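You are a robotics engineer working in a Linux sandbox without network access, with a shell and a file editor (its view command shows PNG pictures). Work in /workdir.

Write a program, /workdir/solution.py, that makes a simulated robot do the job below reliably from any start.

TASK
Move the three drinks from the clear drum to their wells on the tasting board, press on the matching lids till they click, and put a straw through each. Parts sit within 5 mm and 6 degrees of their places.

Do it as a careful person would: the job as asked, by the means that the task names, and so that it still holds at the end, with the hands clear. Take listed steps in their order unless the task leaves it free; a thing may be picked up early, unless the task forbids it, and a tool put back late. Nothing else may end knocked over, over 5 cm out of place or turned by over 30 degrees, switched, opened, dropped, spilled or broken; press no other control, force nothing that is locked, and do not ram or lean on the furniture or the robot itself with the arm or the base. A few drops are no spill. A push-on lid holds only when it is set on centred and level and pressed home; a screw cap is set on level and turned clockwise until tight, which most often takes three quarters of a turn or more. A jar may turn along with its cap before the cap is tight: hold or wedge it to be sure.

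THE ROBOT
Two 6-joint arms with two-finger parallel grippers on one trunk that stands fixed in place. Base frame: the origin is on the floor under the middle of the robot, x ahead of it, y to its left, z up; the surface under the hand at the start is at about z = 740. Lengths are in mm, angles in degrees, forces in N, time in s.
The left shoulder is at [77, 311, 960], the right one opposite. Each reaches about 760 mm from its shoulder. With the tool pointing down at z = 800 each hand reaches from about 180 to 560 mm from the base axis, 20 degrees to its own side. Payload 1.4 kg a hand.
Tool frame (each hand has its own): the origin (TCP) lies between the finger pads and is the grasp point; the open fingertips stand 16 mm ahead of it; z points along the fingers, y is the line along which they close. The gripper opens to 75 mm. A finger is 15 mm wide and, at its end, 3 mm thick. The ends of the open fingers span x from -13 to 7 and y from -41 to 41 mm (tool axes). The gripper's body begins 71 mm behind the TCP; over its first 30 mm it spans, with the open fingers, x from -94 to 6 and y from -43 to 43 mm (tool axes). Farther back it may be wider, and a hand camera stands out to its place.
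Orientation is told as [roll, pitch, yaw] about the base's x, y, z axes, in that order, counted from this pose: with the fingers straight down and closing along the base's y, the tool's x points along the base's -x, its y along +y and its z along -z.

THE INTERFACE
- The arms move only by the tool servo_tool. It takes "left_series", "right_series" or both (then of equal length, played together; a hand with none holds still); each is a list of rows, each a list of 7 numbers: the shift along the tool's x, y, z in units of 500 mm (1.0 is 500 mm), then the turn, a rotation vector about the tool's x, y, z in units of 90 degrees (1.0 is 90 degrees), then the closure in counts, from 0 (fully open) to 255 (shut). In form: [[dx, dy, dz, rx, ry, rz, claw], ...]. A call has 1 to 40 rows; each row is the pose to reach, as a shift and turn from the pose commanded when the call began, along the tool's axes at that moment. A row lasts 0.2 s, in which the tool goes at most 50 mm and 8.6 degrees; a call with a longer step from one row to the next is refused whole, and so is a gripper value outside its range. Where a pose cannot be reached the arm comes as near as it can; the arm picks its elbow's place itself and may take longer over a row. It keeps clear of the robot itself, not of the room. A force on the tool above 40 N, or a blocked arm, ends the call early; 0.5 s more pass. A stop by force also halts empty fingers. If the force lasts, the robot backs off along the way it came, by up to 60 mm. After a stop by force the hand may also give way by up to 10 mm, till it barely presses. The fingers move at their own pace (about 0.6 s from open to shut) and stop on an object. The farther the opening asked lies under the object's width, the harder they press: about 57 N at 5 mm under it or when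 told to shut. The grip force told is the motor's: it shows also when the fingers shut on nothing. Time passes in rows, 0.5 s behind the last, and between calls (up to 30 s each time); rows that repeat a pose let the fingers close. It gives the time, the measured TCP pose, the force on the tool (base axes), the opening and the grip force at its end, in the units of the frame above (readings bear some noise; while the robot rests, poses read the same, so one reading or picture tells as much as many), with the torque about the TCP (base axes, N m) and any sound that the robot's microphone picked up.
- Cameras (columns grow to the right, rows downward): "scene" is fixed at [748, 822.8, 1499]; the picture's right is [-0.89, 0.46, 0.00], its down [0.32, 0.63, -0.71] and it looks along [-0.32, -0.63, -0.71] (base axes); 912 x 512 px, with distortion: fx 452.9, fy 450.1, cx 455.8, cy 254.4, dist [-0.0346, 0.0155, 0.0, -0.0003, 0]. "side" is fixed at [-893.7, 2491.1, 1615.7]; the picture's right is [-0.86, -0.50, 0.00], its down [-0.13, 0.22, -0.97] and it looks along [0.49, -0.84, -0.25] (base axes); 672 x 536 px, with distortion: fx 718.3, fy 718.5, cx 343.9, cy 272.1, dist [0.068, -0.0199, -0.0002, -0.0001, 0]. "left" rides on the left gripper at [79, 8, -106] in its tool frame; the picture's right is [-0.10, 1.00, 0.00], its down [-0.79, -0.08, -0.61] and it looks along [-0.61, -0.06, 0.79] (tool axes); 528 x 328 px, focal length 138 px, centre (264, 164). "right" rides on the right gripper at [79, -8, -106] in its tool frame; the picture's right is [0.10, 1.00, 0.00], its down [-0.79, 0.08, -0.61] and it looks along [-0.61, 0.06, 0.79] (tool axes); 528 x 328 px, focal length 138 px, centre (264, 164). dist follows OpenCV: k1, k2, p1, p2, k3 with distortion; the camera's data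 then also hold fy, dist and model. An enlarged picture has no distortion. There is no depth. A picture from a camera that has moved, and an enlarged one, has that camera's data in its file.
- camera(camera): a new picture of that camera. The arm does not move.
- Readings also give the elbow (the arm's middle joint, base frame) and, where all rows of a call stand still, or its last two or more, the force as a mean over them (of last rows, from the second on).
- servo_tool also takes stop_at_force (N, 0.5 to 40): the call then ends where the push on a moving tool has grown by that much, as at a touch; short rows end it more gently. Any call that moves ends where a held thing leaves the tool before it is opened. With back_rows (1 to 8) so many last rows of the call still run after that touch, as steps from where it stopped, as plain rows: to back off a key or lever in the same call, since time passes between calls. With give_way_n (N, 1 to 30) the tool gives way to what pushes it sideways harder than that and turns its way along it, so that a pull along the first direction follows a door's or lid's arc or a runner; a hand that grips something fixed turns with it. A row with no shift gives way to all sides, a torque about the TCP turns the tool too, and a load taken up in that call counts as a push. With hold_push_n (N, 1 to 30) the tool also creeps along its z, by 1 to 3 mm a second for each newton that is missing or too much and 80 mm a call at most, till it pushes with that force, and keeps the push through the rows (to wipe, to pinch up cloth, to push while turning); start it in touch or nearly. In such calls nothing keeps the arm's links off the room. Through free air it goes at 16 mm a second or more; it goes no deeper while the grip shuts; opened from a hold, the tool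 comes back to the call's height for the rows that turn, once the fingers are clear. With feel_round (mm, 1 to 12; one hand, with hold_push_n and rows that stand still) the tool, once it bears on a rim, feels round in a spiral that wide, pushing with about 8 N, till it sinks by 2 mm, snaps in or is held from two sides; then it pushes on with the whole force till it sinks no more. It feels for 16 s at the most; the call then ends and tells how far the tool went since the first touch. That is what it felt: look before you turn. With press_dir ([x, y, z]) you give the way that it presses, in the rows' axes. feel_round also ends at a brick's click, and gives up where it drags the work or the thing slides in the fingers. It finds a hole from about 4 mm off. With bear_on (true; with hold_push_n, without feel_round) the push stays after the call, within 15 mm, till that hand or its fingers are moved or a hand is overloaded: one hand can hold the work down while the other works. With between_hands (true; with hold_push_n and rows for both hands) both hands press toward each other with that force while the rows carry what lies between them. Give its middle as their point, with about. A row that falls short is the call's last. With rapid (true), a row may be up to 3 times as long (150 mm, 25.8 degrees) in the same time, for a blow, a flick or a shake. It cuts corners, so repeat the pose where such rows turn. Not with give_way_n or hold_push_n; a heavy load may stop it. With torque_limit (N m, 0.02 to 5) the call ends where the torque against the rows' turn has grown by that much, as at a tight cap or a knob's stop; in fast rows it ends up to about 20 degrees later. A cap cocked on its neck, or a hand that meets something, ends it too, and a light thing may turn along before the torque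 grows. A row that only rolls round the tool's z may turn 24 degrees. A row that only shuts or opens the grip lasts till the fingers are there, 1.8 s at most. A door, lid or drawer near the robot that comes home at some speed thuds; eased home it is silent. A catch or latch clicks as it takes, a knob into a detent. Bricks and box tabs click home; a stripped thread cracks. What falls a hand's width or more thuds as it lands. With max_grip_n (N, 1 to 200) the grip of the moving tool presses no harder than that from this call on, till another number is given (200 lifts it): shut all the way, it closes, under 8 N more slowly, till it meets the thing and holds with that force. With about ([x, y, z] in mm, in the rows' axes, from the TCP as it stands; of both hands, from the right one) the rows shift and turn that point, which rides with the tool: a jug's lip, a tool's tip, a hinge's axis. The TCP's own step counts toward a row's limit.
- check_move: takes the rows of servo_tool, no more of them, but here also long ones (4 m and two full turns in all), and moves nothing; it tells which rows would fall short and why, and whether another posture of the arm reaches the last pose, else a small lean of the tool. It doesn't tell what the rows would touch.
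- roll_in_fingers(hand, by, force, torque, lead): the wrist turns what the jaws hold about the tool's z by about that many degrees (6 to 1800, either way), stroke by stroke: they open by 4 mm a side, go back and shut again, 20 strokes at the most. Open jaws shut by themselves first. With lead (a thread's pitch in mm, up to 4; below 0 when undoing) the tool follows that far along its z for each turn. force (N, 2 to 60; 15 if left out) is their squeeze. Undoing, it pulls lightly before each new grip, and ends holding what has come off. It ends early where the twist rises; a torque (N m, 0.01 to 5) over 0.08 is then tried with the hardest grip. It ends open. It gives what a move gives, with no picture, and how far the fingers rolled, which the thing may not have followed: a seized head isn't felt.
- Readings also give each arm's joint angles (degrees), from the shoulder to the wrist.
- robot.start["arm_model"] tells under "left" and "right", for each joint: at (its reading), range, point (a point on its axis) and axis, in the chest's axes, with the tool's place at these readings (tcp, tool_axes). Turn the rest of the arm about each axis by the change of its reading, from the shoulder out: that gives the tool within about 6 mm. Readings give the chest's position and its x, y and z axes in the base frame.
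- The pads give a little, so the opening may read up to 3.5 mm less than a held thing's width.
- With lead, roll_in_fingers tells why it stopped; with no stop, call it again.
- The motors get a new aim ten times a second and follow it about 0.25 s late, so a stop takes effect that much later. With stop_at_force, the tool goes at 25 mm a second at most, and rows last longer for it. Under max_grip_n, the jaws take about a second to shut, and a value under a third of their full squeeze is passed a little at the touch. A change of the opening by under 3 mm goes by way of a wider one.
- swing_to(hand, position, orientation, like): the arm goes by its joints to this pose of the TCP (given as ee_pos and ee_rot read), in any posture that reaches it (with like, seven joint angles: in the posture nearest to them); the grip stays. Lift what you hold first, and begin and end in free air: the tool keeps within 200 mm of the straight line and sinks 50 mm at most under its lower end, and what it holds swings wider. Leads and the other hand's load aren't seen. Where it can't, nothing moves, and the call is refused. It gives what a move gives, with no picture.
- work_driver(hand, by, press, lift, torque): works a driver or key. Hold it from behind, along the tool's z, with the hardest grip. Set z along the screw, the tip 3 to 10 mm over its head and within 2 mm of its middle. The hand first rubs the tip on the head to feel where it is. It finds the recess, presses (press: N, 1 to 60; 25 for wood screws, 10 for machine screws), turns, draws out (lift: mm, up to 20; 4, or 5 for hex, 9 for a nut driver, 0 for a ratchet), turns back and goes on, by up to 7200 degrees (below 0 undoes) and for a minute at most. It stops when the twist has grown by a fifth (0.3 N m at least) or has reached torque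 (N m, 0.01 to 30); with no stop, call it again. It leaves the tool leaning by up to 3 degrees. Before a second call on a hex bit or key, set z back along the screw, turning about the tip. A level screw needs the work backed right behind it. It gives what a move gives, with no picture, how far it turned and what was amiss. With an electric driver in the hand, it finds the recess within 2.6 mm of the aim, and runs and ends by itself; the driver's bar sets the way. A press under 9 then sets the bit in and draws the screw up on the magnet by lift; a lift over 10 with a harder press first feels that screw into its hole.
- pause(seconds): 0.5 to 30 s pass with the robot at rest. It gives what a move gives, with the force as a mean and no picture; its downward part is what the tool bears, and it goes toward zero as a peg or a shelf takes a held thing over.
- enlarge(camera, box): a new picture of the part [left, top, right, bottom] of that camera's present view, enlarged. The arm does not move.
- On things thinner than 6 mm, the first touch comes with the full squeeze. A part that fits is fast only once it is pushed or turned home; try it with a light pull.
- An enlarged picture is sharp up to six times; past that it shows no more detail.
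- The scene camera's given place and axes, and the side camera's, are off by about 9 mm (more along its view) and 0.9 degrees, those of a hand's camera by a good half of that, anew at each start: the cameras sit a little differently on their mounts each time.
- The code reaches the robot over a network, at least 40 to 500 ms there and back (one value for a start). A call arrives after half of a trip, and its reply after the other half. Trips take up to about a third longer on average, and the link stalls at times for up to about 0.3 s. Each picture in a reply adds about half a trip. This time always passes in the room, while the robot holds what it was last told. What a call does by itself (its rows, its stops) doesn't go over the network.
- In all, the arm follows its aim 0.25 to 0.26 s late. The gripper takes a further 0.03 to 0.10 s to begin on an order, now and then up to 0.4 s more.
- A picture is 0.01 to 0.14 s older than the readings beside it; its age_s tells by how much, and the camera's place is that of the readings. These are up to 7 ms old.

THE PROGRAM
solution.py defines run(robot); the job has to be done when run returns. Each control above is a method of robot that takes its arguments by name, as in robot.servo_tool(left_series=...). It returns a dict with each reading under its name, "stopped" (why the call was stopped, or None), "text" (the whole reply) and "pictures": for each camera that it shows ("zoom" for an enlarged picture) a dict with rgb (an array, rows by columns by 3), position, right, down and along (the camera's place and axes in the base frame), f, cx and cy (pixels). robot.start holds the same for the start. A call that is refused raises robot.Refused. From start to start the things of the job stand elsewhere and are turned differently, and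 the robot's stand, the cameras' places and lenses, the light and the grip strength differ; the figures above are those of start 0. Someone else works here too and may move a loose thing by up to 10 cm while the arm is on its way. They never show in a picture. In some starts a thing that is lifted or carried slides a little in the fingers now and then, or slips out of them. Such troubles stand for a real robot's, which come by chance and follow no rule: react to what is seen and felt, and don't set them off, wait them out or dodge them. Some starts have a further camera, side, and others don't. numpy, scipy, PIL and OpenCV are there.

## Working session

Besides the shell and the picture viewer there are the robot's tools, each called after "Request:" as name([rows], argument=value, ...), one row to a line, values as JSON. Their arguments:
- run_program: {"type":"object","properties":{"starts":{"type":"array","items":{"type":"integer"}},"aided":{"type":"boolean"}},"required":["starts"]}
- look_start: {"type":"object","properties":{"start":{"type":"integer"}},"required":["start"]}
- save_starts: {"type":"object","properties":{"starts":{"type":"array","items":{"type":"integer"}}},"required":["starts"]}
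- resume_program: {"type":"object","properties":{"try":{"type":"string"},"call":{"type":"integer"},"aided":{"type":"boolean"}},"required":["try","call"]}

Start 0 reads:
t: 0.0
left_ee_pos: [269.4, 456.3, 960.2]
left_ee_rot: [-0.5, 0.3, 0.6]
left_wrist_force: [0.0, 0.3, 0.6]
left_moment: [0.0, -0.01, 0.01]
left_grip_width: 74.9
left_finger_force: 0.0
left_joint angles: [-31.9, 6.3, 0.0, 102.4, 71.8, 89.7, -31.3]
left_elbow: [101.9, 326.0, 1221.9]
right_ee_pos: [297.5, -148.7, 963.0]
right_ee_rot: [1.4, 0.1, 0.4]
right_wrist_force: [-0.7, 0.0, -0.4]
right_moment: [0.02, -0.01, 0.05]
right_grip_width: 74.9
right_finger_force: 0.0
right_joint angles: [27.6, 10.0, 0.0, 97.6, 71.9, 88.7, 27.2]
right_elbow: [117.9, -268.8, 1220.2]
chest position: [-0.1, -0.2, 960.0]
chest axes: [[1.0, -0.0004, 0.0], [0.0004, 1.0, 0.0], [0.0, 0.0, 1.0]]
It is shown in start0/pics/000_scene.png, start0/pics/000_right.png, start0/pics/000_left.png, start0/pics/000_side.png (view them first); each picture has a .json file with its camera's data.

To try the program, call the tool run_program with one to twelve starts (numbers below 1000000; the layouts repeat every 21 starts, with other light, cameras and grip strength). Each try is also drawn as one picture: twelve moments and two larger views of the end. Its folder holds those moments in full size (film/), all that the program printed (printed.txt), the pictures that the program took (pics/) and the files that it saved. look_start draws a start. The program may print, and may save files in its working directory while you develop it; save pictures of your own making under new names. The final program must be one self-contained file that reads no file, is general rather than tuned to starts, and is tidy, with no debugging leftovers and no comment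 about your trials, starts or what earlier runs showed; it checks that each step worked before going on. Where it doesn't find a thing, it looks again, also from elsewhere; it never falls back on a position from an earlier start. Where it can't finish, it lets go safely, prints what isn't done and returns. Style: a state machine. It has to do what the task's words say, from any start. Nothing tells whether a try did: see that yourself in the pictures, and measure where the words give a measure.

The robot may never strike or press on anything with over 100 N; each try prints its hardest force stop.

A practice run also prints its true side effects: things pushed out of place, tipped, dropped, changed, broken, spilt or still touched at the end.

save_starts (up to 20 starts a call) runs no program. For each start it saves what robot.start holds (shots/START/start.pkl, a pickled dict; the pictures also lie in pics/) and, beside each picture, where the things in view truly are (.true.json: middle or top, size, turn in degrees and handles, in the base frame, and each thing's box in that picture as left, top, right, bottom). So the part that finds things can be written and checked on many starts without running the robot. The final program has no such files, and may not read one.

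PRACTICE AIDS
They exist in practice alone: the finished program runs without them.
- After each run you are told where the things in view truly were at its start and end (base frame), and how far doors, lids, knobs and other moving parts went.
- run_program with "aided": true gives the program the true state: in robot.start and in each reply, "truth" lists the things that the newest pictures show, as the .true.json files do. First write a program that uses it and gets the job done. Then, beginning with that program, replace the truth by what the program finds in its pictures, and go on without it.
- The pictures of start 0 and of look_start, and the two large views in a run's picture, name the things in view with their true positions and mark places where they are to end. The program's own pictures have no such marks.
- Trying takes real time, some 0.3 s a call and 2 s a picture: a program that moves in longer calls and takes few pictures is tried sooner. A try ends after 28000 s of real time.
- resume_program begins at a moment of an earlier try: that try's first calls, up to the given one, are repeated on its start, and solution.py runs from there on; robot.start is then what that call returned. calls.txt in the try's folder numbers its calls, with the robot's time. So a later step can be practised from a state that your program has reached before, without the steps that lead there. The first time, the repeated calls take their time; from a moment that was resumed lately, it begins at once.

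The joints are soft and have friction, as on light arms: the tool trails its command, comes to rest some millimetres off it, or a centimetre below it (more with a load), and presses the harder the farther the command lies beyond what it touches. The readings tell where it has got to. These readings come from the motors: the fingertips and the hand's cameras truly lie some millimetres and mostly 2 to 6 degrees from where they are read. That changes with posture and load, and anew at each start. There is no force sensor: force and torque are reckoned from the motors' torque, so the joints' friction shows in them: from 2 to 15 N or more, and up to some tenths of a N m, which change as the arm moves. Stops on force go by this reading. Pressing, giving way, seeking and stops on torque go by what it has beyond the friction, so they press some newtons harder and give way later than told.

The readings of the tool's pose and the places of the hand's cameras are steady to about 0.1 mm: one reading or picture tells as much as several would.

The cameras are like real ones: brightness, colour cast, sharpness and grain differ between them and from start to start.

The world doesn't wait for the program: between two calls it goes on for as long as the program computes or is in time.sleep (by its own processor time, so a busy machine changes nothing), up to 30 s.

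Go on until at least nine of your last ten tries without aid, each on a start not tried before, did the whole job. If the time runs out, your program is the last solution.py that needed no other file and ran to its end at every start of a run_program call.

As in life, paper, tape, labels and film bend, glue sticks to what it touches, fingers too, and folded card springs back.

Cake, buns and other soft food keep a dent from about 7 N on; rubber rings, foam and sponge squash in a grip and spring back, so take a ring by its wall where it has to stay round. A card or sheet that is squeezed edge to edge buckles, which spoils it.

```bash
cd /workdir; ls -laR . | head -50; for f in start0/pics/*.json; do echo $f; cat $f; echo; done; nproc; free -g; python3 -V
```

```text
.:
total 16
drwxr-xr-x  4 agent agent 4096 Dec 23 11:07 .
drwxr-xr-x 22 root  root  4096 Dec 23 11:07 ..
drwxr-xr-x  2 agent agent 4096 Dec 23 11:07 pics
drwxr-xr-x  3 agent agent 4096 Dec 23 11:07 start0

./pics:
total 8
drwxr-xr-x 2 agent agent 4096 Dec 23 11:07 .
drwxr-xr-x 4 agent agent 4096 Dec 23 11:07 ..

./start0:
total 12
drwxr-xr-x 3 agent agent 4096 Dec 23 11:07 .
drwxr-xr-x 4 agent agent 4096 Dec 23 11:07 ..
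drwxr-xr-x 2 agent agent 4096 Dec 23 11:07 pics

./start0/pics:
total 1572
drwxr-xr-x 2 agent agent   4096 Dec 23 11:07 .
drwxr-xr-x 3 agent agent   4096 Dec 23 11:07 ..
-rw-r--r-- 1 agent agent    198 Jan  1  1970 000_left.json
-rw-r--r-- 1 agent agent 262050 Jan  1  1970 000_left.png
-rw-r--r-- 1 agent agent    197 Jan  1  1970 000_right.json
-rw-r--r-- 1 agent agent 243699 Jan  1  1970 000_right.png
-rw-r--r-- 1 agent agent    271 Jan  1  1970 000_scene.json
-rw-r--r-- 1 agent agent 654259 Jan  1  1970 000_scene.png
-rw-r--r-- 1 agent agent    278 Jan  1  1970 000_side.json
-rw-r--r-- 1 agent agent 419759 Jan  1  1970 000_side.png
start0/pics/000_left.json
{"position": [190.8, 463.6, 1067.7], "right": [0.0865, 0.9962, -0.0097], "down": [0.7905, -0.0627, 0.6093], "along": [0.6064, -0.0603, -0.7929], "f": 138.4, "cx": 264.0, "cy": 164.0, "age_s": 0.031}
start0/pics/000_right.json
{"position": [218.7, -160.1, 1069.9], "right": [-0.1053, 0.9941, 0.0244], "down": [0.7868, 0.0682, 0.6134], "along": [0.6082, 0.0838, -0.7894], "f": 138.4, "cx": 264.0, "cy": 164.0, "age_s": 0.036}
start0/pics/000_scene.json
{"position": [748.0, 822.8, 1499.0], "right": [-0.8895, 0.4569, 0.0], "down": [0.3235, 0.6298, -0.7062], "along": [-0.3227, -0.6282, -0.708], "f": 452.9, "cx": 455.8, "cy": 254.4, "fy": 450.1, "dist": [-0.0346, 0.0155, 0.0, -0.0003, 0], "model": "radial", "age_s": 0.043}
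start0/pics/000_side.json
{"position": [-893.7, 2491.1, 1615.7], "right": [-0.8639, -0.5037, 0.0], "down": [-0.1279, 0.2194, -0.9672], "along": [0.4872, -0.8355, -0.2539], "f": 718.3, "cx": 343.9, "cy": 272.1, "fy": 718.5, "dist": [0.068, -0.0199, -0.0002, -0.0001, 0], "model": "radial", "age_s": 0.043}
2
               total        used        free      shared  buff/cache   available
Mem:               3           0           3           0           0           3
Swap:              0           0           0
Python 3.13.15
```

View /workdir/start0/pics/000_scene.png

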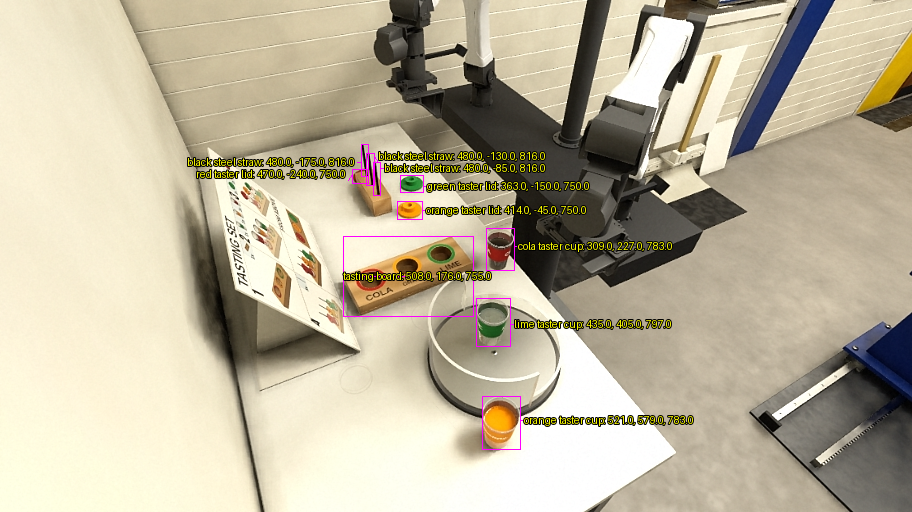

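View /workdir/start0/pics/000_right.png

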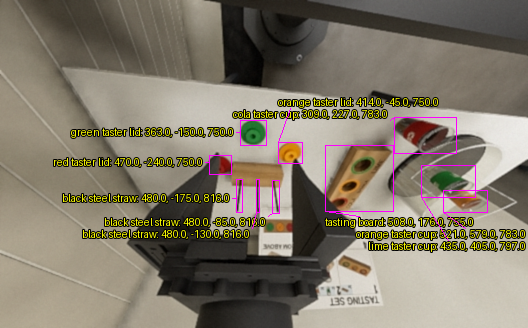

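View /workdir/start0/pics/000_left.png

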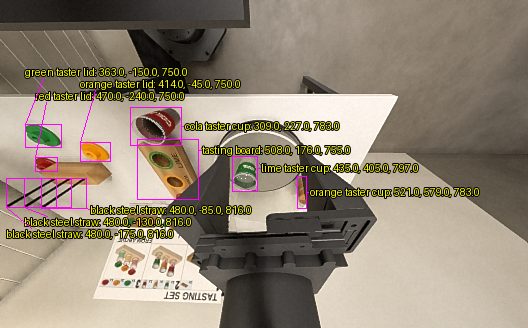

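View /workdir/start0/pics/000_side.png

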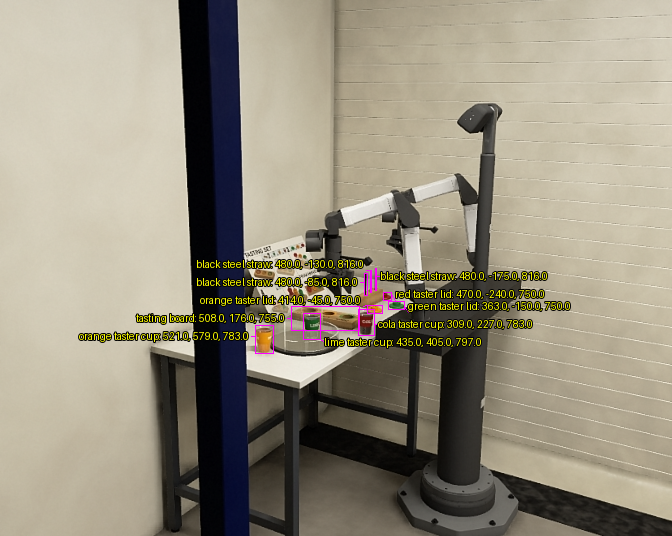

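Request:
save_starts(starts=[0,1,2,3,4,5,6,7,8,9,10,11,12,13,14,15,16,17,18,19])

```text
shots/0: start.pkl, pics/000_scene.true.json, pics/000_right.true.json, pics/000_left.true.json, pics/000_side.true.json
shots/1: start.pkl, pics/000_scene.true.json, pics/000_right.true.json, pics/000_left.true.json, pics/000_side.true.json
shots/2: start.pkl, pics/000_scene.true.json, pics/000_right.true.json, pics/000_left.true.json, pics/000_side.true.json
shots/3: start.pkl, pics/000_scene.true.json, pics/000_right.true.json, pics/000_left.true.json, pics/000_side.true.json
shots/4: start.pkl, pics/000_scene.true.json, pics/000_right.true.json, pics/000_left.true.json, pics/000_side.true.json
shots/5: start.pkl, pics/000_scene.true.json, pics/000_right.true.json, pics/000_left.true.json, pics/000_side.true.json
shots/6: start.pkl, pics/000_scene.true.json, pics/000_right.true.json, pics/000_left.true.json, pics/000_side.true.json
shots/7: start.pkl, pics/000_scene.true.json, pics/000_right.true.json, pics/000_left.true.json, pics/000_side.true.json
shots/8: start.pkl, pics/000_scene.true.json, pics/000_right.true.json, pics/000_left.true.json, pics/000_side.true.json
shots/9: start.pkl, pics/000_scene.true.json, pics/000_right.true.json, pics/000_left.true.json, pics/000_side.true.json
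shots/10: start.pkl, pics/000_scene.true.json, pics/000_right.true.json, pics/000_left.true.json, pics/000_side.true.json
shots/11: start.pkl, pics/000_scene.true.json, pics/000_right.true.json, pics/000_left.true.json, pics/000_side.true.json
shots/12: start.pkl, pics/000_scene.true.json, pics/000_right.true.json, pics/000_left.true.json, pics/000_side.true.json
shots/13: start.pkl, pics/000_scene.true.json, pics/000_right.true.json, pics/000_left.true.json, pics/000_side.true.json
shots/14: start.pkl, pics/000_scene.true.json, pics/000_right.true.json, pics/000_left.true.json, pics/000_side.true.json
shots/15: start.pkl, pics/000_scene.true.json, pics/000_right.true.json, pics/000_left.true.json, pics/000_side.true.json
shots/16: start.pkl, pics/000_scene.true.json, pics/000_right.true.json, pics/000_left.true.json, pics/000_side.true.json
shots/17: start.pkl, pics/000_scene.true.json, pics/000_right.true.json, pics/000_left.true.json, pics/000_side.true.json
shots/18: start.pkl, pics/000_scene.true.json, pics/000_right.true.json, pics/000_left.true.json, pics/000_side.true.json
shots/19: start.pkl, pics/000_scene.true.json, pics/000_right.true.json, pics/000_left.true.json, pics/000_side.true.json
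```

Request:
save_starts(starts=[20,21,22,42])

```text
shots/20: start.pkl, pics/000_scene.true.json, pics/000_right.true.json, pics/000_left.true.json, pics/000_side.true.json
shots/21: start.pkl, pics/000_scene.true.json, pics/000_right.true.json, pics/000_left.true.json, pics/000_side.true.json
shots/22: start.pkl, pics/000_scene.true.json, pics/000_right.true.json, pics/000_left.true.json, pics/000_side.true.json
shots/42: start.pkl, pics/000_scene.true.json, pics/000_right.true.json, pics/000_left.true.json, pics/000_side.true.json
```

```bash
cd /workdir; ls -la shots/0 shots/0/pics; cat shots/0/pics/000_scene.true.json; python3 -c "
import pickle
d=pickle.load(open('shots/0/start.pkl','rb'))
for k,v in d.items():
    if k=='pictures':
        for c,p in v.items(): print(c,{a:(b if a!='rgb' else b.shape) for a,b in p.items()})
    else: print(k,v)
"
```

```text
shots/0:
total 3456
drwxr-xr-x  3 agent agent    4096 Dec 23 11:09 .
drwxr-xr-x 26 agent agent    4096 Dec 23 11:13 ..
drwxr-xr-x  2 agent agent    4096 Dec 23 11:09 pics
-rw-r--r--  1 agent agent 3525716 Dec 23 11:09 start.pkl

shots/0/pics:
total 1588
drwxr-xr-x 2 agent agent   4096 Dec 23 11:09 .
drwxr-xr-x 3 agent agent   4096 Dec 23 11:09 ..
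-rw-r--r-- 1 agent agent    198 Jan  1  1970 000_left.json
-rw-r--r-- 1 agent agent 256684 Jan  1  1970 000_left.png
-rw-r--r-- 1 agent agent   1765 Jan  1  1970 000_left.true.json
-rw-r--r-- 1 agent agent    197 Jan  1  1970 000_right.json
-rw-r--r-- 1 agent agent 232382 Jan  1  1970 000_right.png
-rw-r--r-- 1 agent agent   1777 Jan  1  1970 000_right.true.json
-rw-r--r-- 1 agent agent    271 Jan  1  1970 000_scene.json
-rw-r--r-- 1 agent agent 666094 Jan  1  1970 000_scene.png
-rw-r--r-- 1 agent agent   1777 Jan  1  1970 000_scene.true.json
-rw-r--r-- 1 agent agent    278 Jan  1  1970 000_side.json
-rw-r--r-- 1 agent agent 425530 Jan  1  1970 000_side.png
-rw-r--r-- 1 agent agent   1777 Jan  1  1970 000_side.true.json
{"time_s": 0.0, "things": [{"name": "tasting board", "centre": [508.0, 176.0, 755.0], "size": [270.0, 100.0, 30.0], "yaw": -178.0, "tilt": 0, "foot_top_z": [740.0, 770.0], "box": [343, 236, 473, 316]}, {"name": "cola taster cup", "centre": [309.0, 227.0, 783.0], "size": [58.0, 60.0, 86.0], "yaw": 50.0, "tilt": 0, "foot_top_z": [740.0, 826.0], "box": [486, 228, 514, 270]}, {"name": "black steel straw", "centre": [480.0, -85.0, 816.0], "size": [7.0, 7.0, 140.0], "yaw": -90.0, "tilt": 0, "foot_top_z": [746.0, 886.0], "box": [373, 162, 380, 195]}, {"name": "orange taster cup", "centre": [521.0, 579.0, 783.0], "size": [58.0, 60.0, 86.0], "yaw": -58.0, "tilt": 0, "foot_top_z": [740.0, 826.0], "box": [482, 396, 520, 449]}, {"name": "black steel straw", "centre": [480.0, -130.0, 816.0], "size": [7.0, 7.0, 140.0], "yaw": -90.0, "tilt": 0, "foot_top_z": [746.0, 886.0], "box": [366, 153, 374, 185]}, {"name": "lime taster cup", "centre": [435.0, 405.0, 797.0], "size": [58.0, 60.0, 86.0], "yaw": 63.0, "tilt": 0, "foot_top_z": [754.0, 840.0], "box": [476, 298, 510, 346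]}, {"name": "black steel straw", "centre": [480.0, -175.0, 816.0], "size": [7.0, 7.0, 140.0], "yaw": -90.0, "tilt": 0, "foot_top_z": [746.0, 886.0], "box": [361, 144, 368, 176]}, {"name": "red taster lid", "centre": [470.0, -240.0, 750.0], "size": [65.0, 65.0, 20.0], "yaw": -49.0, "tilt": 0, "foot_top_z": [740.0, 760.0], "box": [352, 169, 368, 183]}, {"name": "orange taster lid", "centre": [414.0, -45.0, 750.0], "size": [65.0, 65.0, 20.0], "yaw": 154.0, "tilt": 0, "foot_top_z": [740.0, 760.0], "box": [397, 201, 422, 219]}, {"name": "green taster lid", "centre": [363.0, -150.0, 750.0], "size": [65.0, 65.0, 20.0], "yaw": -88.0, "tilt": 0, "foot_top_z": [740.0, 760.0], "box": [400, 175, 423, 192]}]}stopped None
text t: 0.0
left_ee_pos: [269.4, 456.3, 960.2]
left_ee_rot: [-0.5, 0.3, 0.6]
left_wrist_force: [0.0, 0.3, 0.6]
left_moment: [0.0, -0.01, 0.01]
left_grip_width: 74.9
left_finger_force: 0.0
left_joint angles: [-31.9, 6.3, 0.0, 102.4, 71.8, 89.7, -31.3]
left_elbow: [101.9, 326.0, 1221.9]
right_ee_pos: [297.5, -148.7, 963.0]
right_ee_rot: [1.4, 0.1, 0.4]
right_wrist_force: [-0.7, 0.0, -0.4]
right_moment: [0.02, -0.01, 0.05]
right_grip_width: 74.9
right_finger_force: 0.0
right_joint angles: [27.6, 10.0, 0.0, 97.6, 71.9, 88.7, 27.2]
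right_elbow: [117.9, -268.8, 1220.2]
chest position: [-0.1, -0.2, 960.0]
chest axes: [[1.0, -0.0004, 0.0], [0.0004, 1.0, 0.0], [0.0, 0.0, 1.0]]
t 0.0
left_ee_pos [269.4, 456.3, 960.2]
left_ee_rot [-0.5, 0.3, 0.6]
left_wrist_force [0.0, 0.3, 0.6]
left_moment [0.0, -0.01, 0.01]
left_grip_width 74.9
left_finger_force 0.0
left_joint angles [-31.9, 6.3, 0.0, 102.4, 71.8, 89.7, -31.3]
left_elbow [101.9, 326.0, 1221.9]
right_ee_pos [297.5, -148.7, 963.0]
right_ee_rot [1.4, 0.1, 0.4]
right_wrist_force [-0.7, 0.0, -0.4]
right_moment [0.02, -0.01, 0.05]
right_grip_width 74.9
right_finger_force 0.0
right_joint angles [27.6, 10.0, 0.0, 97.6, 71.9, 88.7, 27.2]
right_elbow [117.9, -268.8, 1220.2]
chest position [-0.1, -0.2, 960.0]
chest axes [[1.0, -0.0004, 0.0], [0.0004, 1.0, 0.0], [0.0, 0.0, 1.0]]
scene {'position': array([ 748. ,  822.8, 1499. ]), 'right': array([-0.8895,  0.4569,  0.    ]), 'down': array([ 0.3235,  0.6298, -0.7062]), 'along': array([-0.3227, -0.6282, -0.708 ]), 'f': 452.9, 'cx': 455.8, 'cy': 254.4, 'fy': 450.1, 'dist': array([-0.0346,  0.0155,  0.    , -0.0003,  0.    ]), 'model': 'radial', 'age_s': 0.043, 'rgb': (512, 912, 3)}
right {'position': array([ 218.7, -160.1, 1069.9]), 'right': array([-0.1053,  0.9941,  0.0244]), 'down': array([0.7868, 0.0682, 0.6134]), 'along': array([ 0.6082,  0.0838, -0.7894]), 'f': 138.4, 'cx': 264.0, 'cy': 164.0, 'age_s': 0.036, 'rgb': (328, 528, 3)}
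left {'position': array([ 190.8,  463.6, 1067.7]), 'right': array([ 0.0865,  0.9962, -0.0097]), 'down': array([ 0.7905, -0.0627,  0.6093]), 'along': array([ 0.6064, -0.0603, -0.7929]), 'f': 138.4, 'cx': 264.0, 'cy': 164.0, 'age_s': 0.031, 'rgb': (328, 528, 3)}
side {'position': array([-893.7, 2491.1, 1615.7]), 'right': array([-0.8639, -0.5037,  0.    ]), 'down': array([-0.1279,  0.2194, -0.9672]), 'along': array([ 0.4872, -0.8355, -0.2539]), 'f': 718.3, 'cx': 343.9, 'cy': 272.1, 'fy': 718.5, 'dist': array([ 0.068 , -0.0199, -0.0002, -0.0001,  0.    ]), 'model': 'radial', 'age_s': 0.043, 'rgb': (536, 672, 3)}
arm_model {'left': {'at': [-31.93, 6.35, 0.0, 102.42, 71.81, 89.71, -31.32], 'range': [[-148.0, 173.0], [-88.0, 118.0], [0.0, 0.0], [2.0, 175.0], [-88.0, 88.0], [2.0, 178.0], [-118.0, 118.0]], 'point': [[60.0, 300.0, -40.9], [77.0, 310.6, 0.0], [77.0, 310.6, 0.0], [101.8, 326.0, 262.4], [315.0, 458.9, 240.4], [347.9, 479.4, 166.0], [314.2, 458.2, 131.1]], 'axis': [[0.0, 0.0, -1.0], [-0.5289, 0.8487, 0.0], [0.0, 0.0, 0.0], [-0.5289, 0.8487, 0.0], [-0.5289, 0.8487, 0.0], [0.8487, 0.5289, -0.0101], [0.0059, 0.0096, 0.9999]], 'slides': [False, False, False, False, False, False, False], 'tcp': [269.4, 456.4, 0.3], 'tool_axes': [[-0.9999, -0.0107, 0.006], [-0.0108, 0.9999, -0.0095], [-0.0059, -0.0096, -0.9999]]}, 'right': {'at': [27.63, 10.03, 0.0, 97.55, 71.9, 88.71, 27.19], 'range': [[-148.0, 173.0], [-88.0, 118.0], [0.0, 0.0], [2.0, 175.0], [-88.0, 88.0], [2.0, 178.0], [-118.0, 118.0]], 'point': [[60.0, -300.0, -40.9], [77.7, -290.7, 0.0], [77.7, -290.7, 0.0], [118.4, -269.4, 260.0], [341.4, -152.7, 243.2], [377.0, -134.1, 169.5], [341.9, -151.5, 133.9]], 'axis': [[0.0, 0.0, 1.0], [-0.4638, 0.886, 0.0], [0.0, 0.0, 0.0], [-0.4638, 0.886, 0.0], [-0.4638, 0.886, 0.0], [-0.8859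, -0.4638, -0.0091], [-0.0024, 0.0242, -0.9997]], 'slides': [False, False, False, False, False, False, False], 'tcp': [297.6, -148.7, 3.0], 'tool_axes': [[-1.0, -0.0078, 0.0022], [-0.0077, 0.9997, 0.0242], [-0.0024, 0.0242, -0.9997]]}}
```

```bash
cd /workdir; python3 -c "
import json,pickle
for s in list(range(23))+[42]:
    d=pickle.load(open(f'shots/{s}/start.pkl','rb'))
    T={}
    for c in ['scene','left','right','side']:
        try: t=json.load(open(f'shots/{s}/pics/000_{c}.true.json'))
        except: continue
        for x in t['things']: T[(x['name'],tuple(x['centre']))]=x
    print('==',s,d['left_ee_pos'],d['right_ee_pos'],d['chest position'],d['pictures']['scene']['position'],d['pictures']['scene']['f'],d['pictures']['scene']['rgb'].shape,d['pictures']['left']['f'],list(d['pictures']))
    print('   ','; '.join(f\"{k[0].replace('taster ','').replace('black steel ','')} {[int(a) for a in k[1]]} {int(T[k]['yaw'])}\" for k in sorted(T)))
    print('   ',{(k[0].split()[-1],tuple(T[k]['size'])) for k in T})
"
python3 -c "
from PIL import Image
for k in range(4):
    W=Image.new('RGB',(1824,1536))
    for i in range(6):
        s=(list(range(23))+[42])[k*6+i]
        W.paste(Image.open(f'/workdir/shots/{s}/pics/000_scene.png'),((i%2)*912,(i//2)*512))
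    W.save(f'/workdir/pics/m{k}.png')
"
```

```text
== 0 [269.4, 456.3, 960.2] [297.5, -148.7, 963.0] [-0.1, -0.2, 960.0] [ 748.   822.8 1499. ] 452.9 (512, 912, 3) 138.4 ['scene', 'right', 'left', 'side']
    straw [480, -175, 816] -90; straw [480, -130, 816] -90; straw [480, -85, 816] -90; cola cup [309, 227, 783] 50; green lid [363, -150, 750] -88; lime cup [435, 405, 797] 63; orange cup [521, 579, 783] -58; orange lid [414, -45, 750] 154; red lid [470, -240, 750] -49; tasting board [508, 176, 755] -178
    {('lid', (65.0, 65.0, 20.0)), ('cup', (58.0, 60.0, 86.0)), ('board', (270.0, 100.0, 30.0)), ('straw', (7.0, 7.0, 140.0))}
== 1 [300.2, 148.1, 1020.6] [320.7, -95.9, 963.1] [-0.0, -0.0, 960.0] [ 738.3  676.6 1602.1] 501.0 (512, 912, 3) 138.4 ['scene', 'right', 'left', 'side']
    straw [480, -125, 816] -90; straw [480, -80, 816] -90; straw [480, -35, 816] -90; cola cup [514, 494, 797] -126; green lid [376, -106, 750] -82; lime cup [395, 537, 797] 21; orange cup [318, 388, 783] -30; orange lid [399, 10, 750] 93; red lid [673, -58, 750] -156; tasting board [462, 239, 755] -164
    {('lid', (65.0, 65.0, 20.0)), ('cup', (58.0, 60.0, 86.0)), ('board', (270.0, 100.0, 30.0)), ('straw', (7.0, 7.0, 140.0))}
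== 2 [262.5, 456.8, 1006.4] [296.8, -152.9, 984.1] [0.0, 0.0, 960.0] [ 778.4  739.  1431.5] 555.9 (512, 912, 3) 138.4 ['scene', 'right', 'left', 'side']
    straw [530, -175, 816] -90; straw [530, -130, 816] -90; straw [530, -85, 816] -90; cola cup [475, 428, 797] 50; green lid [530, -258, 750] 140; lime cup [345, 414, 783] 47; orange cup [394, 291, 783] -65; orange lid [388, 57, 750] 138; red lid [419, -86, 750] -109; tasting board [542, 135, 755] 104
    {('lid', (65.0, 65.0, 20.0)), ('cup', (58.0, 60.0, 86.0)), ('board', (270.0, 100.0, 30.0)), ('straw', (7.0, 7.0, 140.0))}
== 3 [266.7, -42.4, 967.8] [281.9, -345.1, 1017.4] [-0.0, 0.0, 960.3] [ 780.4  531.6 1382. ] 557.4 (512, 912, 3) 138.4 ['scene', 'right', 'left', 'side']
    straw [322, -428, 816] -135; straw [354, -396, 816] -135; straw [385, -364, 816] -135; cola cup [761, 95, 797] 123; green lid [229, -493, 750] -71; lime cup [491, -47, 783] 125; orange cup [537, 37, 783] 12; orange lid [382, -285, 750] 135; red lid [274, -379, 750] -108; tasting board [576, -283, 755] 42
    {('lid', (65.0, 65.0, 20.0)), ('cup', (58.0, 60.0, 86.0)), ('board', (270.0, 100.0, 30.0)), ('straw', (7.0, 7.0, 140.0))}
== 4 [273.5, 438.2, 959.0] [353.0, -239.6, 990.3] [-0.0, 0.1, 960.0] [ 165.5  590.2 1636.4] 485.9 (512, 912, 3) 138.4 ['scene', 'right', 'left', 'side']
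    straw [530, -175, 816] -90; straw [530, -130, 816] -90; straw [530, -85, 816] -90; cola cup [428, 497, 797] 122; green lid [435, -116, 750] -88; lime cup [623, 238, 783] -94; orange cup [538, 431, 797] 57; orange lid [381, -231, 750] 38; red lid [474, -214, 750] -92; tasting board [456, 164, 755] -109
    {('lid', (65.0, 65.0, 20.0)), ('cup', (58.0, 60.0, 86.0)), ('board', (270.0, 100.0, 30.0)), ('straw', (7.0, 7.0, 140.0))}
== 5 [267.2, 450.1, 992.2] [348.8, -187.2, 963.3] [0.0, 0.0, 959.9] [ 432.8 1034.7 1747.9] 662.2 (512, 912, 3) 138.4 ['scene', 'right', 'left', 'side']
    straw [480, -175, 816] -90; straw [480, -130, 816] -90; straw [480, -85, 816] -90; cola cup [297, 461, 783] -82; green lid [327, -222, 750] 124; lime cup [485, 406, 797] -30; orange cup [387, 485, 797] 94; orange lid [355, -19, 750] -112; red lid [465, -364, 750] -22; tasting board [445, 139, 755] 162
    {('lid', (65.0, 65.0, 20.0)), ('cup', (58.0, 60.0, 86.0)), ('board', (270.0, 100.0, 30.0)), ('straw', (7.0, 7.0, 140.0))}
== 6 [287.3, 422.7, 960.0] [339.8, -201.2, 964.1] [-0.2, 0.1, 960.1] [  -6.8 1074.8 2054.5] 662.2 (512, 912, 3) 138.4 ['scene', 'right', 'left', 'side']
    straw [530, -225, 816] -90; straw [530, -180, 816] -90; straw [530, -135, 816] -90; cola cup [537, 374, 797] 143; green lid [429, -250, 750] -179; lime cup [349, 275, 783] -90; orange cup [407, 373, 797] 28; orange lid [410, -141, 750] 155; red lid [595, -248, 750] 3; tasting board [500, 50, 755] -156
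    {('lid', (65.0, 65.0, 20.0)), ('cup', (58.0, 60.0, 86.0)), ('board', (270.0, 100.0, 30.0)), ('straw', (7.0, 7.0, 140.0))}
== 7 [321.7, 97.5, 962.8] [309.4, -245.1, 962.0] [0.1, 0.1, 959.9] [ 561.5  967.8 1871.4] 600.9 (512, 912, 3) 138.4 ['scene', 'right', 'left', 'side']
    straw [430, -225, 816] -90; straw [430, -180, 816] -90; straw [430, -135, 816] -90; cola cup [386, 410, 797] 88; green lid [528, -170, 750] 153; lime cup [317, 231, 783] 75; orange cup [416, 542, 783] -112; orange lid [272, 41, 750] -8; red lid [326, -310, 750] 3; tasting board [419, 39, 755] -84; tasting leaflet [632, 120, 873] -95
    {('lid', (65.0, 65.0, 20.0)), ('cup', (58.0, 60.0, 86.0)), ('leaflet', (420.0, 193.0, 265.0)), ('straw', (7.0, 7.0, 140.0)), ('board', (270.0, 100.0, 30.0))}
== 8 [256.5, 460.8, 960.0] [253.6, -98.3, 1023.6] [0.0, -0.1, 960.0] [  64.6  516.8 1679.2] 595.6 (512, 912, 3) 138.4 ['scene', 'right', 'left', 'side']
    straw [480, -125, 816] -90; straw [480, -80, 816] -90; straw [480, -35, 816] -90; cola cup [335, 347, 783] 123; green lid [366, -118, 750] -120; lime cup [573, 319, 783] 4; orange cup [473, 545, 797] -86; orange lid [367, -6, 750] -45; red lid [473, -325, 750] -112; tasting board [460, 142, 755] -16
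    {('lid', (65.0, 65.0, 20.0)), ('cup', (58.0, 60.0, 86.0)), ('board', (270.0, 100.0, 30.0)), ('straw', (7.0, 7.0, 140.0))}
== 9 [283.2, 424.3, 960.5] [344.7, -192.7, 963.4] [-0.1, 0.1, 960.1] [ 739.9  969.5 1640.2] 662.2 (512, 912, 3) 138.4 ['scene', 'right', 'left', 'side']
    straw [480, -225, 816] -90; straw [480, -180, 816] -90; straw [480, -135, 816] -90; cola cup [413, 301, 797] -9; green lid [537, -45, 750] -50; lime cup [312, 314, 783] -24; orange cup [571, 298, 783] 77; orange lid [568, -228, 750] 48; red lid [408, -342, 750] -122; tasting board [442, 128, 755] 152
    {('lid', (65.0, 65.0, 20.0)), ('cup', (58.0, 60.0, 86.0)), ('board', (270.0, 100.0, 30.0)), ('straw', (7.0, 7.0, 140.0))}
== 10 [272.6, 37.6, 965.4] [321.1, -230.6, 963.2] [-0.2, -0.1, 960.1] [ 645.1 1070.8 1619. ] 662.2 (512, 912, 3) 138.4 ['scene', 'right', 'left', 'side']
    straw [380, -225, 816] -90; straw [380, -180, 816] -90; straw [380, -135, 816] -90; cola cup [211, 248, 783] -43; green lid [451, -178, 750] -93; lime cup [337, 449, 797] -40; orange cup [477, 292, 783] -39; orange lid [279, -130, 750] 27; red lid [297, -368, 750] -34; tasting board [370, 31, 755] 179; tasting leaflet [664, 139, 873] -88
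    {('lid', (65.0, 65.0, 20.0)), ('cup', (58.0, 60.0, 86.0)), ('leaflet', (420.0, 193.0, 265.0)), ('straw', (7.0, 7.0, 140.0)), ('board', (270.0, 100.0, 30.0))}
== 11 [286.4, 422.9, 987.6] [287.7, -168.3, 1004.2] [-0.1, 0.1, 960.2] [ 716.9  826.  1505.9] 440.3 (512, 912, 3) 138.4 ['scene', 'right', 'left', 'side']
    straw [480, -175, 816] -90; straw [480, -130, 816] -90; straw [480, -85, 816] -90; cola cup [411, 368, 797] -47; green lid [595, -115, 750] -26; lime cup [371, 232, 783] -60; orange cup [517, 580, 783] -158; orange lid [525, -268, 750] -127; red lid [361, -241, 750] -15; tasting board [437, 60, 755] 172
    {('lid', (65.0, 65.0, 20.0)), ('cup', (58.0, 60.0, 86.0)), ('board', (270.0, 100.0, 30.0)), ('straw', (7.0, 7.0, 140.0))}
== 12 [267.9, 449.3, 960.3] [302.7, -139.9, 990.5] [0.0, 0.1, 959.9] [ 767.5  805.1 1374.6] 530.1 (512, 912, 3) 138.4 ['scene', 'right', 'left', 'side']
    straw [480, -175, 816] -90; straw [480, -130, 816] -90; straw [480, -85, 816] -90; cola cup [329, 334, 783] -156; green lid [585, 33, 750] -3; lime cup [440, 390, 797] -87; orange cup [501, 485, 797] 97; orange lid [332, -86, 750] 92; red lid [347, 24, 750] -21; tasting board [435, 165, 755] -169
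    {('lid', (65.0, 65.0, 20.0)), ('cup', (58.0, 60.0, 86.0)), ('board', (270.0, 100.0, 30.0)), ('straw', (7.0, 7.0, 140.0))}
== 13 [278.6, 430.6, 961.7] [325.3, -223.7, 963.2] [0.2, 0.2, 960.1] [ -46.3  646.7 1894.5] 655.9 (512, 912, 3) 138.4 ['scene', 'right', 'left', 'side']
    straw [530, -225, 816] -90; straw [530, -180, 816] -90; straw [530, -135, 816] -90; cola cup [369, 225, 783] 88; green lid [454, 24, 750] -111; lime cup [356, 448, 783] -158; orange cup [471, 469, 797] -90; orange lid [450, -296, 750] -62; red lid [565, -16, 750] -98; tasting board [560, 191, 755] -12
    {('lid', (65.0, 65.0, 20.0)), ('cup', (58.0, 60.0, 86.0)), ('board', (270.0, 100.0, 30.0)), ('straw', (7.0, 7.0, 140.0))}
== 14 [261.5, 459.9, 961.6] [349.3, -182.9, 963.8] [0.2, -0.0, 960.2] [ 730.2  624.  1574.9] 469.0 (512, 912, 3) 138.4 ['scene', 'right', 'left', 'side']
    straw [480, -175, 816] -90; straw [480, -130, 816] -90; straw [480, -85, 816] -90; cola cup [367, 295, 783] -29; green lid [427, 68, 750] -102; lime cup [558, 302, 783] 43; orange cup [526, 450, 797] -86; orange lid [546, 24, 750] 154; red lid [562, -120, 750] 67; tasting board [472, 183, 755] 0
    {('lid', (65.0, 65.0, 20.0)), ('cup', (58.0, 60.0, 86.0)), ('board', (270.0, 100.0, 30.0)), ('straw', (7.0, 7.0, 140.0))}
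== 15 [322.4, 80.6, 966.2] [302.5, -256.6, 1001.8] [-0.0, 0.1, 960.1] [ 118.   742.  1397.6] 591.6 (512, 912, 3) 138.4 ['scene', 'right', 'left', 'side']
    straw [380, -225, 816] -90; straw [380, -180, 816] -90; straw [380, -135, 816] -90; cola cup [241, 212, 783] -67; green lid [356, -312, 750] -136; lime cup [301, 402, 797] -176; orange cup [384, 348, 797] 99; orange lid [470, -147, 750] 98; red lid [242, -44, 750] -156; tasting board [354, 67, 755] 90; tasting leaflet [571, 139, 873] -101
    {('lid', (65.0, 65.0, 20.0)), ('cup', (58.0, 60.0, 86.0)), ('leaflet', (420.0, 193.0, 265.0)), ('straw', (7.0, 7.0, 140.0)), ('board', (270.0, 100.0, 30.0))}
== 16 [322.3, 82.2, 964.6] [334.9, -207.6, 963.7] [-0.1, 0.0, 959.9] [ 612.  1015.9 1555.8] 662.2 (512, 912, 3) 138.4 ['scene', 'right', 'left', 'side']
    straw [380, -275, 816] -90; straw [380, -230, 816] -90; straw [380, -185, 816] -90; cola cup [358, 254, 797] 95; green lid [245, -110, 750] 166; lime cup [255, 316, 797] 145; orange cup [425, 372, 797] 74; orange lid [391, -31, 750] 150; red lid [283, -345, 750] -57; tasting board [313, 112, 755] -168; tasting leaflet [611, 56, 873] -96
    {('lid', (65.0, 65.0, 20.0)), ('cup', (58.0, 60.0, 86.0)), ('leaflet', (420.0, 193.0, 265.0)), ('straw', (7.0, 7.0, 140.0)), ('board', (270.0, 100.0, 30.0))}
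== 17 [313.5, 347.7, 959.8] [295.8, -393.4, 963.3] [0.0, 0.0, 960.1] [ 597.4  508.6 1533.6] 620.6 (512, 912, 3) 138.4 ['scene', 'right', 'left', 'side']
    straw [322, -428, 816] -135; straw [354, -396, 816] -135; straw [385, -364, 816] -135; cola cup [557, 4, 783] -120; green lid [226, -389, 750] -109; lime cup [701, 38, 797] -138; orange cup [744, -44, 797] 135; orange lid [452, -94, 750] 142; red lid [444, -448, 750] -71; tasting board [550, -225, 755] -131; tasting leaflet [727, -392, 873] -133
    {('lid', (65.0, 65.0, 20.0)), ('cup', (58.0, 60.0, 86.0)), ('leaflet', (420.0, 193.0, 265.0)), ('straw', (7.0, 7.0, 140.0)), ('board', (270.0, 100.0, 30.0))}
== 18 [321.7, 82.6, 964.7] [291.6, -163.7, 1027.8] [-0.0, 0.1, 960.0] [ 305.3  705.7 1455.7] 504.7 (512, 912, 3) 138.4 ['scene', 'right', 'left', 'side']
    straw [480, -225, 816] -90; straw [480, -180, 816] -90; straw [480, -135, 816] -90; cola cup [358, 220, 783] -60; green lid [373, -146, 750] 126; lime cup [574, 273, 783] 99; orange cup [455, 391, 797] -110; orange lid [310, -26, 750] -127; red lid [566, -229, 750] -10; tasting board [523, 62, 755] -118
    {('lid', (65.0, 65.0, 20.0)), ('cup', (58.0, 60.0, 86.0)), ('board', (270.0, 100.0, 30.0)), ('straw', (7.0, 7.0, 140.0))}
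== 19 [274.8, 436.7, 961.3] [354.8, -234.8, 963.8] [0.1, 0.1, 960.0] [ 721.  1080.3 1556.8] 662.2 (512, 912, 3) 138.4 ['scene', 'right', 'left', 'side']
    straw [480, -225, 816] -90; straw [480, -180, 816] -90; straw [480, -135, 816] -90; cola cup [459, 430, 797] -118; green lid [432, -318, 750] 167; lime cup [352, 396, 797] 145; orange cup [341, 250, 783] -24; orange lid [342, 58, 750] -33; red lid [376, -153, 750] -136; tasting board [527, 88, 755] 85
    {('lid', (65.0, 65.0, 20.0)), ('cup', (58.0, 60.0, 86.0)), ('board', (270.0, 100.0, 30.0)), ('straw', (7.0, 7.0, 140.0))}
== 20 [303.9, 138.1, 963.7] [248.4, -105.8, 1024.3] [-0.1, -0.1, 959.8] [ 651.7 -354.6 1634.2] 648.9 (512, 912, 3) 138.4 ['scene', 'right', 'left', 'side']
    straw [480, -175, 816] -90; straw [480, -130, 816] -90; straw [480, -85, 816] -90; cola cup [297, 285, 783] -14; green lid [370, -13, 750] 17; lime cup [380, 466, 797] 101; orange cup [521, 569, 784] 140; orange lid [542, -87, 750] 170; red lid [398, -215, 750] -114; tasting board [476, 152, 755] 178
    {('lid', (65.0, 65.0, 20.0)), ('cup', (58.0, 60.0, 86.0)), ('board', (270.0, 100.0, 30.0)), ('straw', (7.0, 7.0, 140.0))}
== 21 [269.1, 455.9, 960.5] [308.1, -127.8, 963.5] [0.0, 0.1, 960.1] [ 626.   792.9 1578.1] 419.4 (512, 912, 3) 138.4 ['scene', 'right', 'left', 'side']
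    straw [480, -175, 816] -90; straw [480, -130, 816] -90; straw [480, -85, 816] -90; cola cup [309, 227, 783] 50; green lid [363, -150, 750] -88; lime cup [435, 405, 797] 63; orange cup [521, 579, 783] -58; orange lid [414, -45, 750] 154; red lid [470, -240, 750] -49; tasting board [508, 176, 755] -178
    {('lid', (65.0, 65.0, 20.0)), ('cup', (58.0, 60.0, 86.0)), ('board', (270.0, 100.0, 30.0)), ('straw', (7.0, 7.0, 140.0))}
== 22 [295.3, 157.7, 1028.5] [262.4, -68.8, 993.7] [-0.1, 0.1, 960.1] [  76.2  841.6 1375.2] 541.8 (512, 912, 3) 138.4 ['scene', 'right', 'left', 'side']
    straw [480, -125, 816] -90; straw [480, -80, 816] -90; straw [480, -35, 816] -90; cola cup [514, 494, 797] -126; green lid [376, -106, 750] -82; lime cup [395, 537, 797] 21; orange cup [318, 388, 783] -30; orange lid [399, 10, 750] 93; red lid [673, -58, 750] -156; tasting board [462, 239, 755] -164
    {('lid', (65.0, 65.0, 20.0)), ('cup', (58.0, 60.0, 86.0)), ('board', (270.0, 100.0, 30.0)), ('straw', (7.0, 7.0, 140.0))}
== 42 [300.3, 147.4, 1026.1] [311.3, -118.7, 964.0] [0.1, -0.1, 960.1] [  54.2  851.3 1400.9] 662.2 (512, 912, 3) 138.4 ['scene', 'right', 'left', 'side']
    straw [480, -175, 816] -90; straw [480, -130, 816] -90; straw [480, -85, 816] -90; cola cup [309, 227, 783] 50; green lid [363, -150, 750] -88; lime cup [435, 405, 797] 63; orange cup [521, 579, 783] -58; orange lid [414, -45, 750] 154; red lid [470, -240, 750] -49; tasting board [508, 176, 755] -178
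    {('lid', (65.0, 65.0, 20.0)), ('cup', (58.0, 60.0, 86.0)), ('board', (270.0, 100.0, 30.0)), ('straw', (7.0, 7.0, 140.0))}
```

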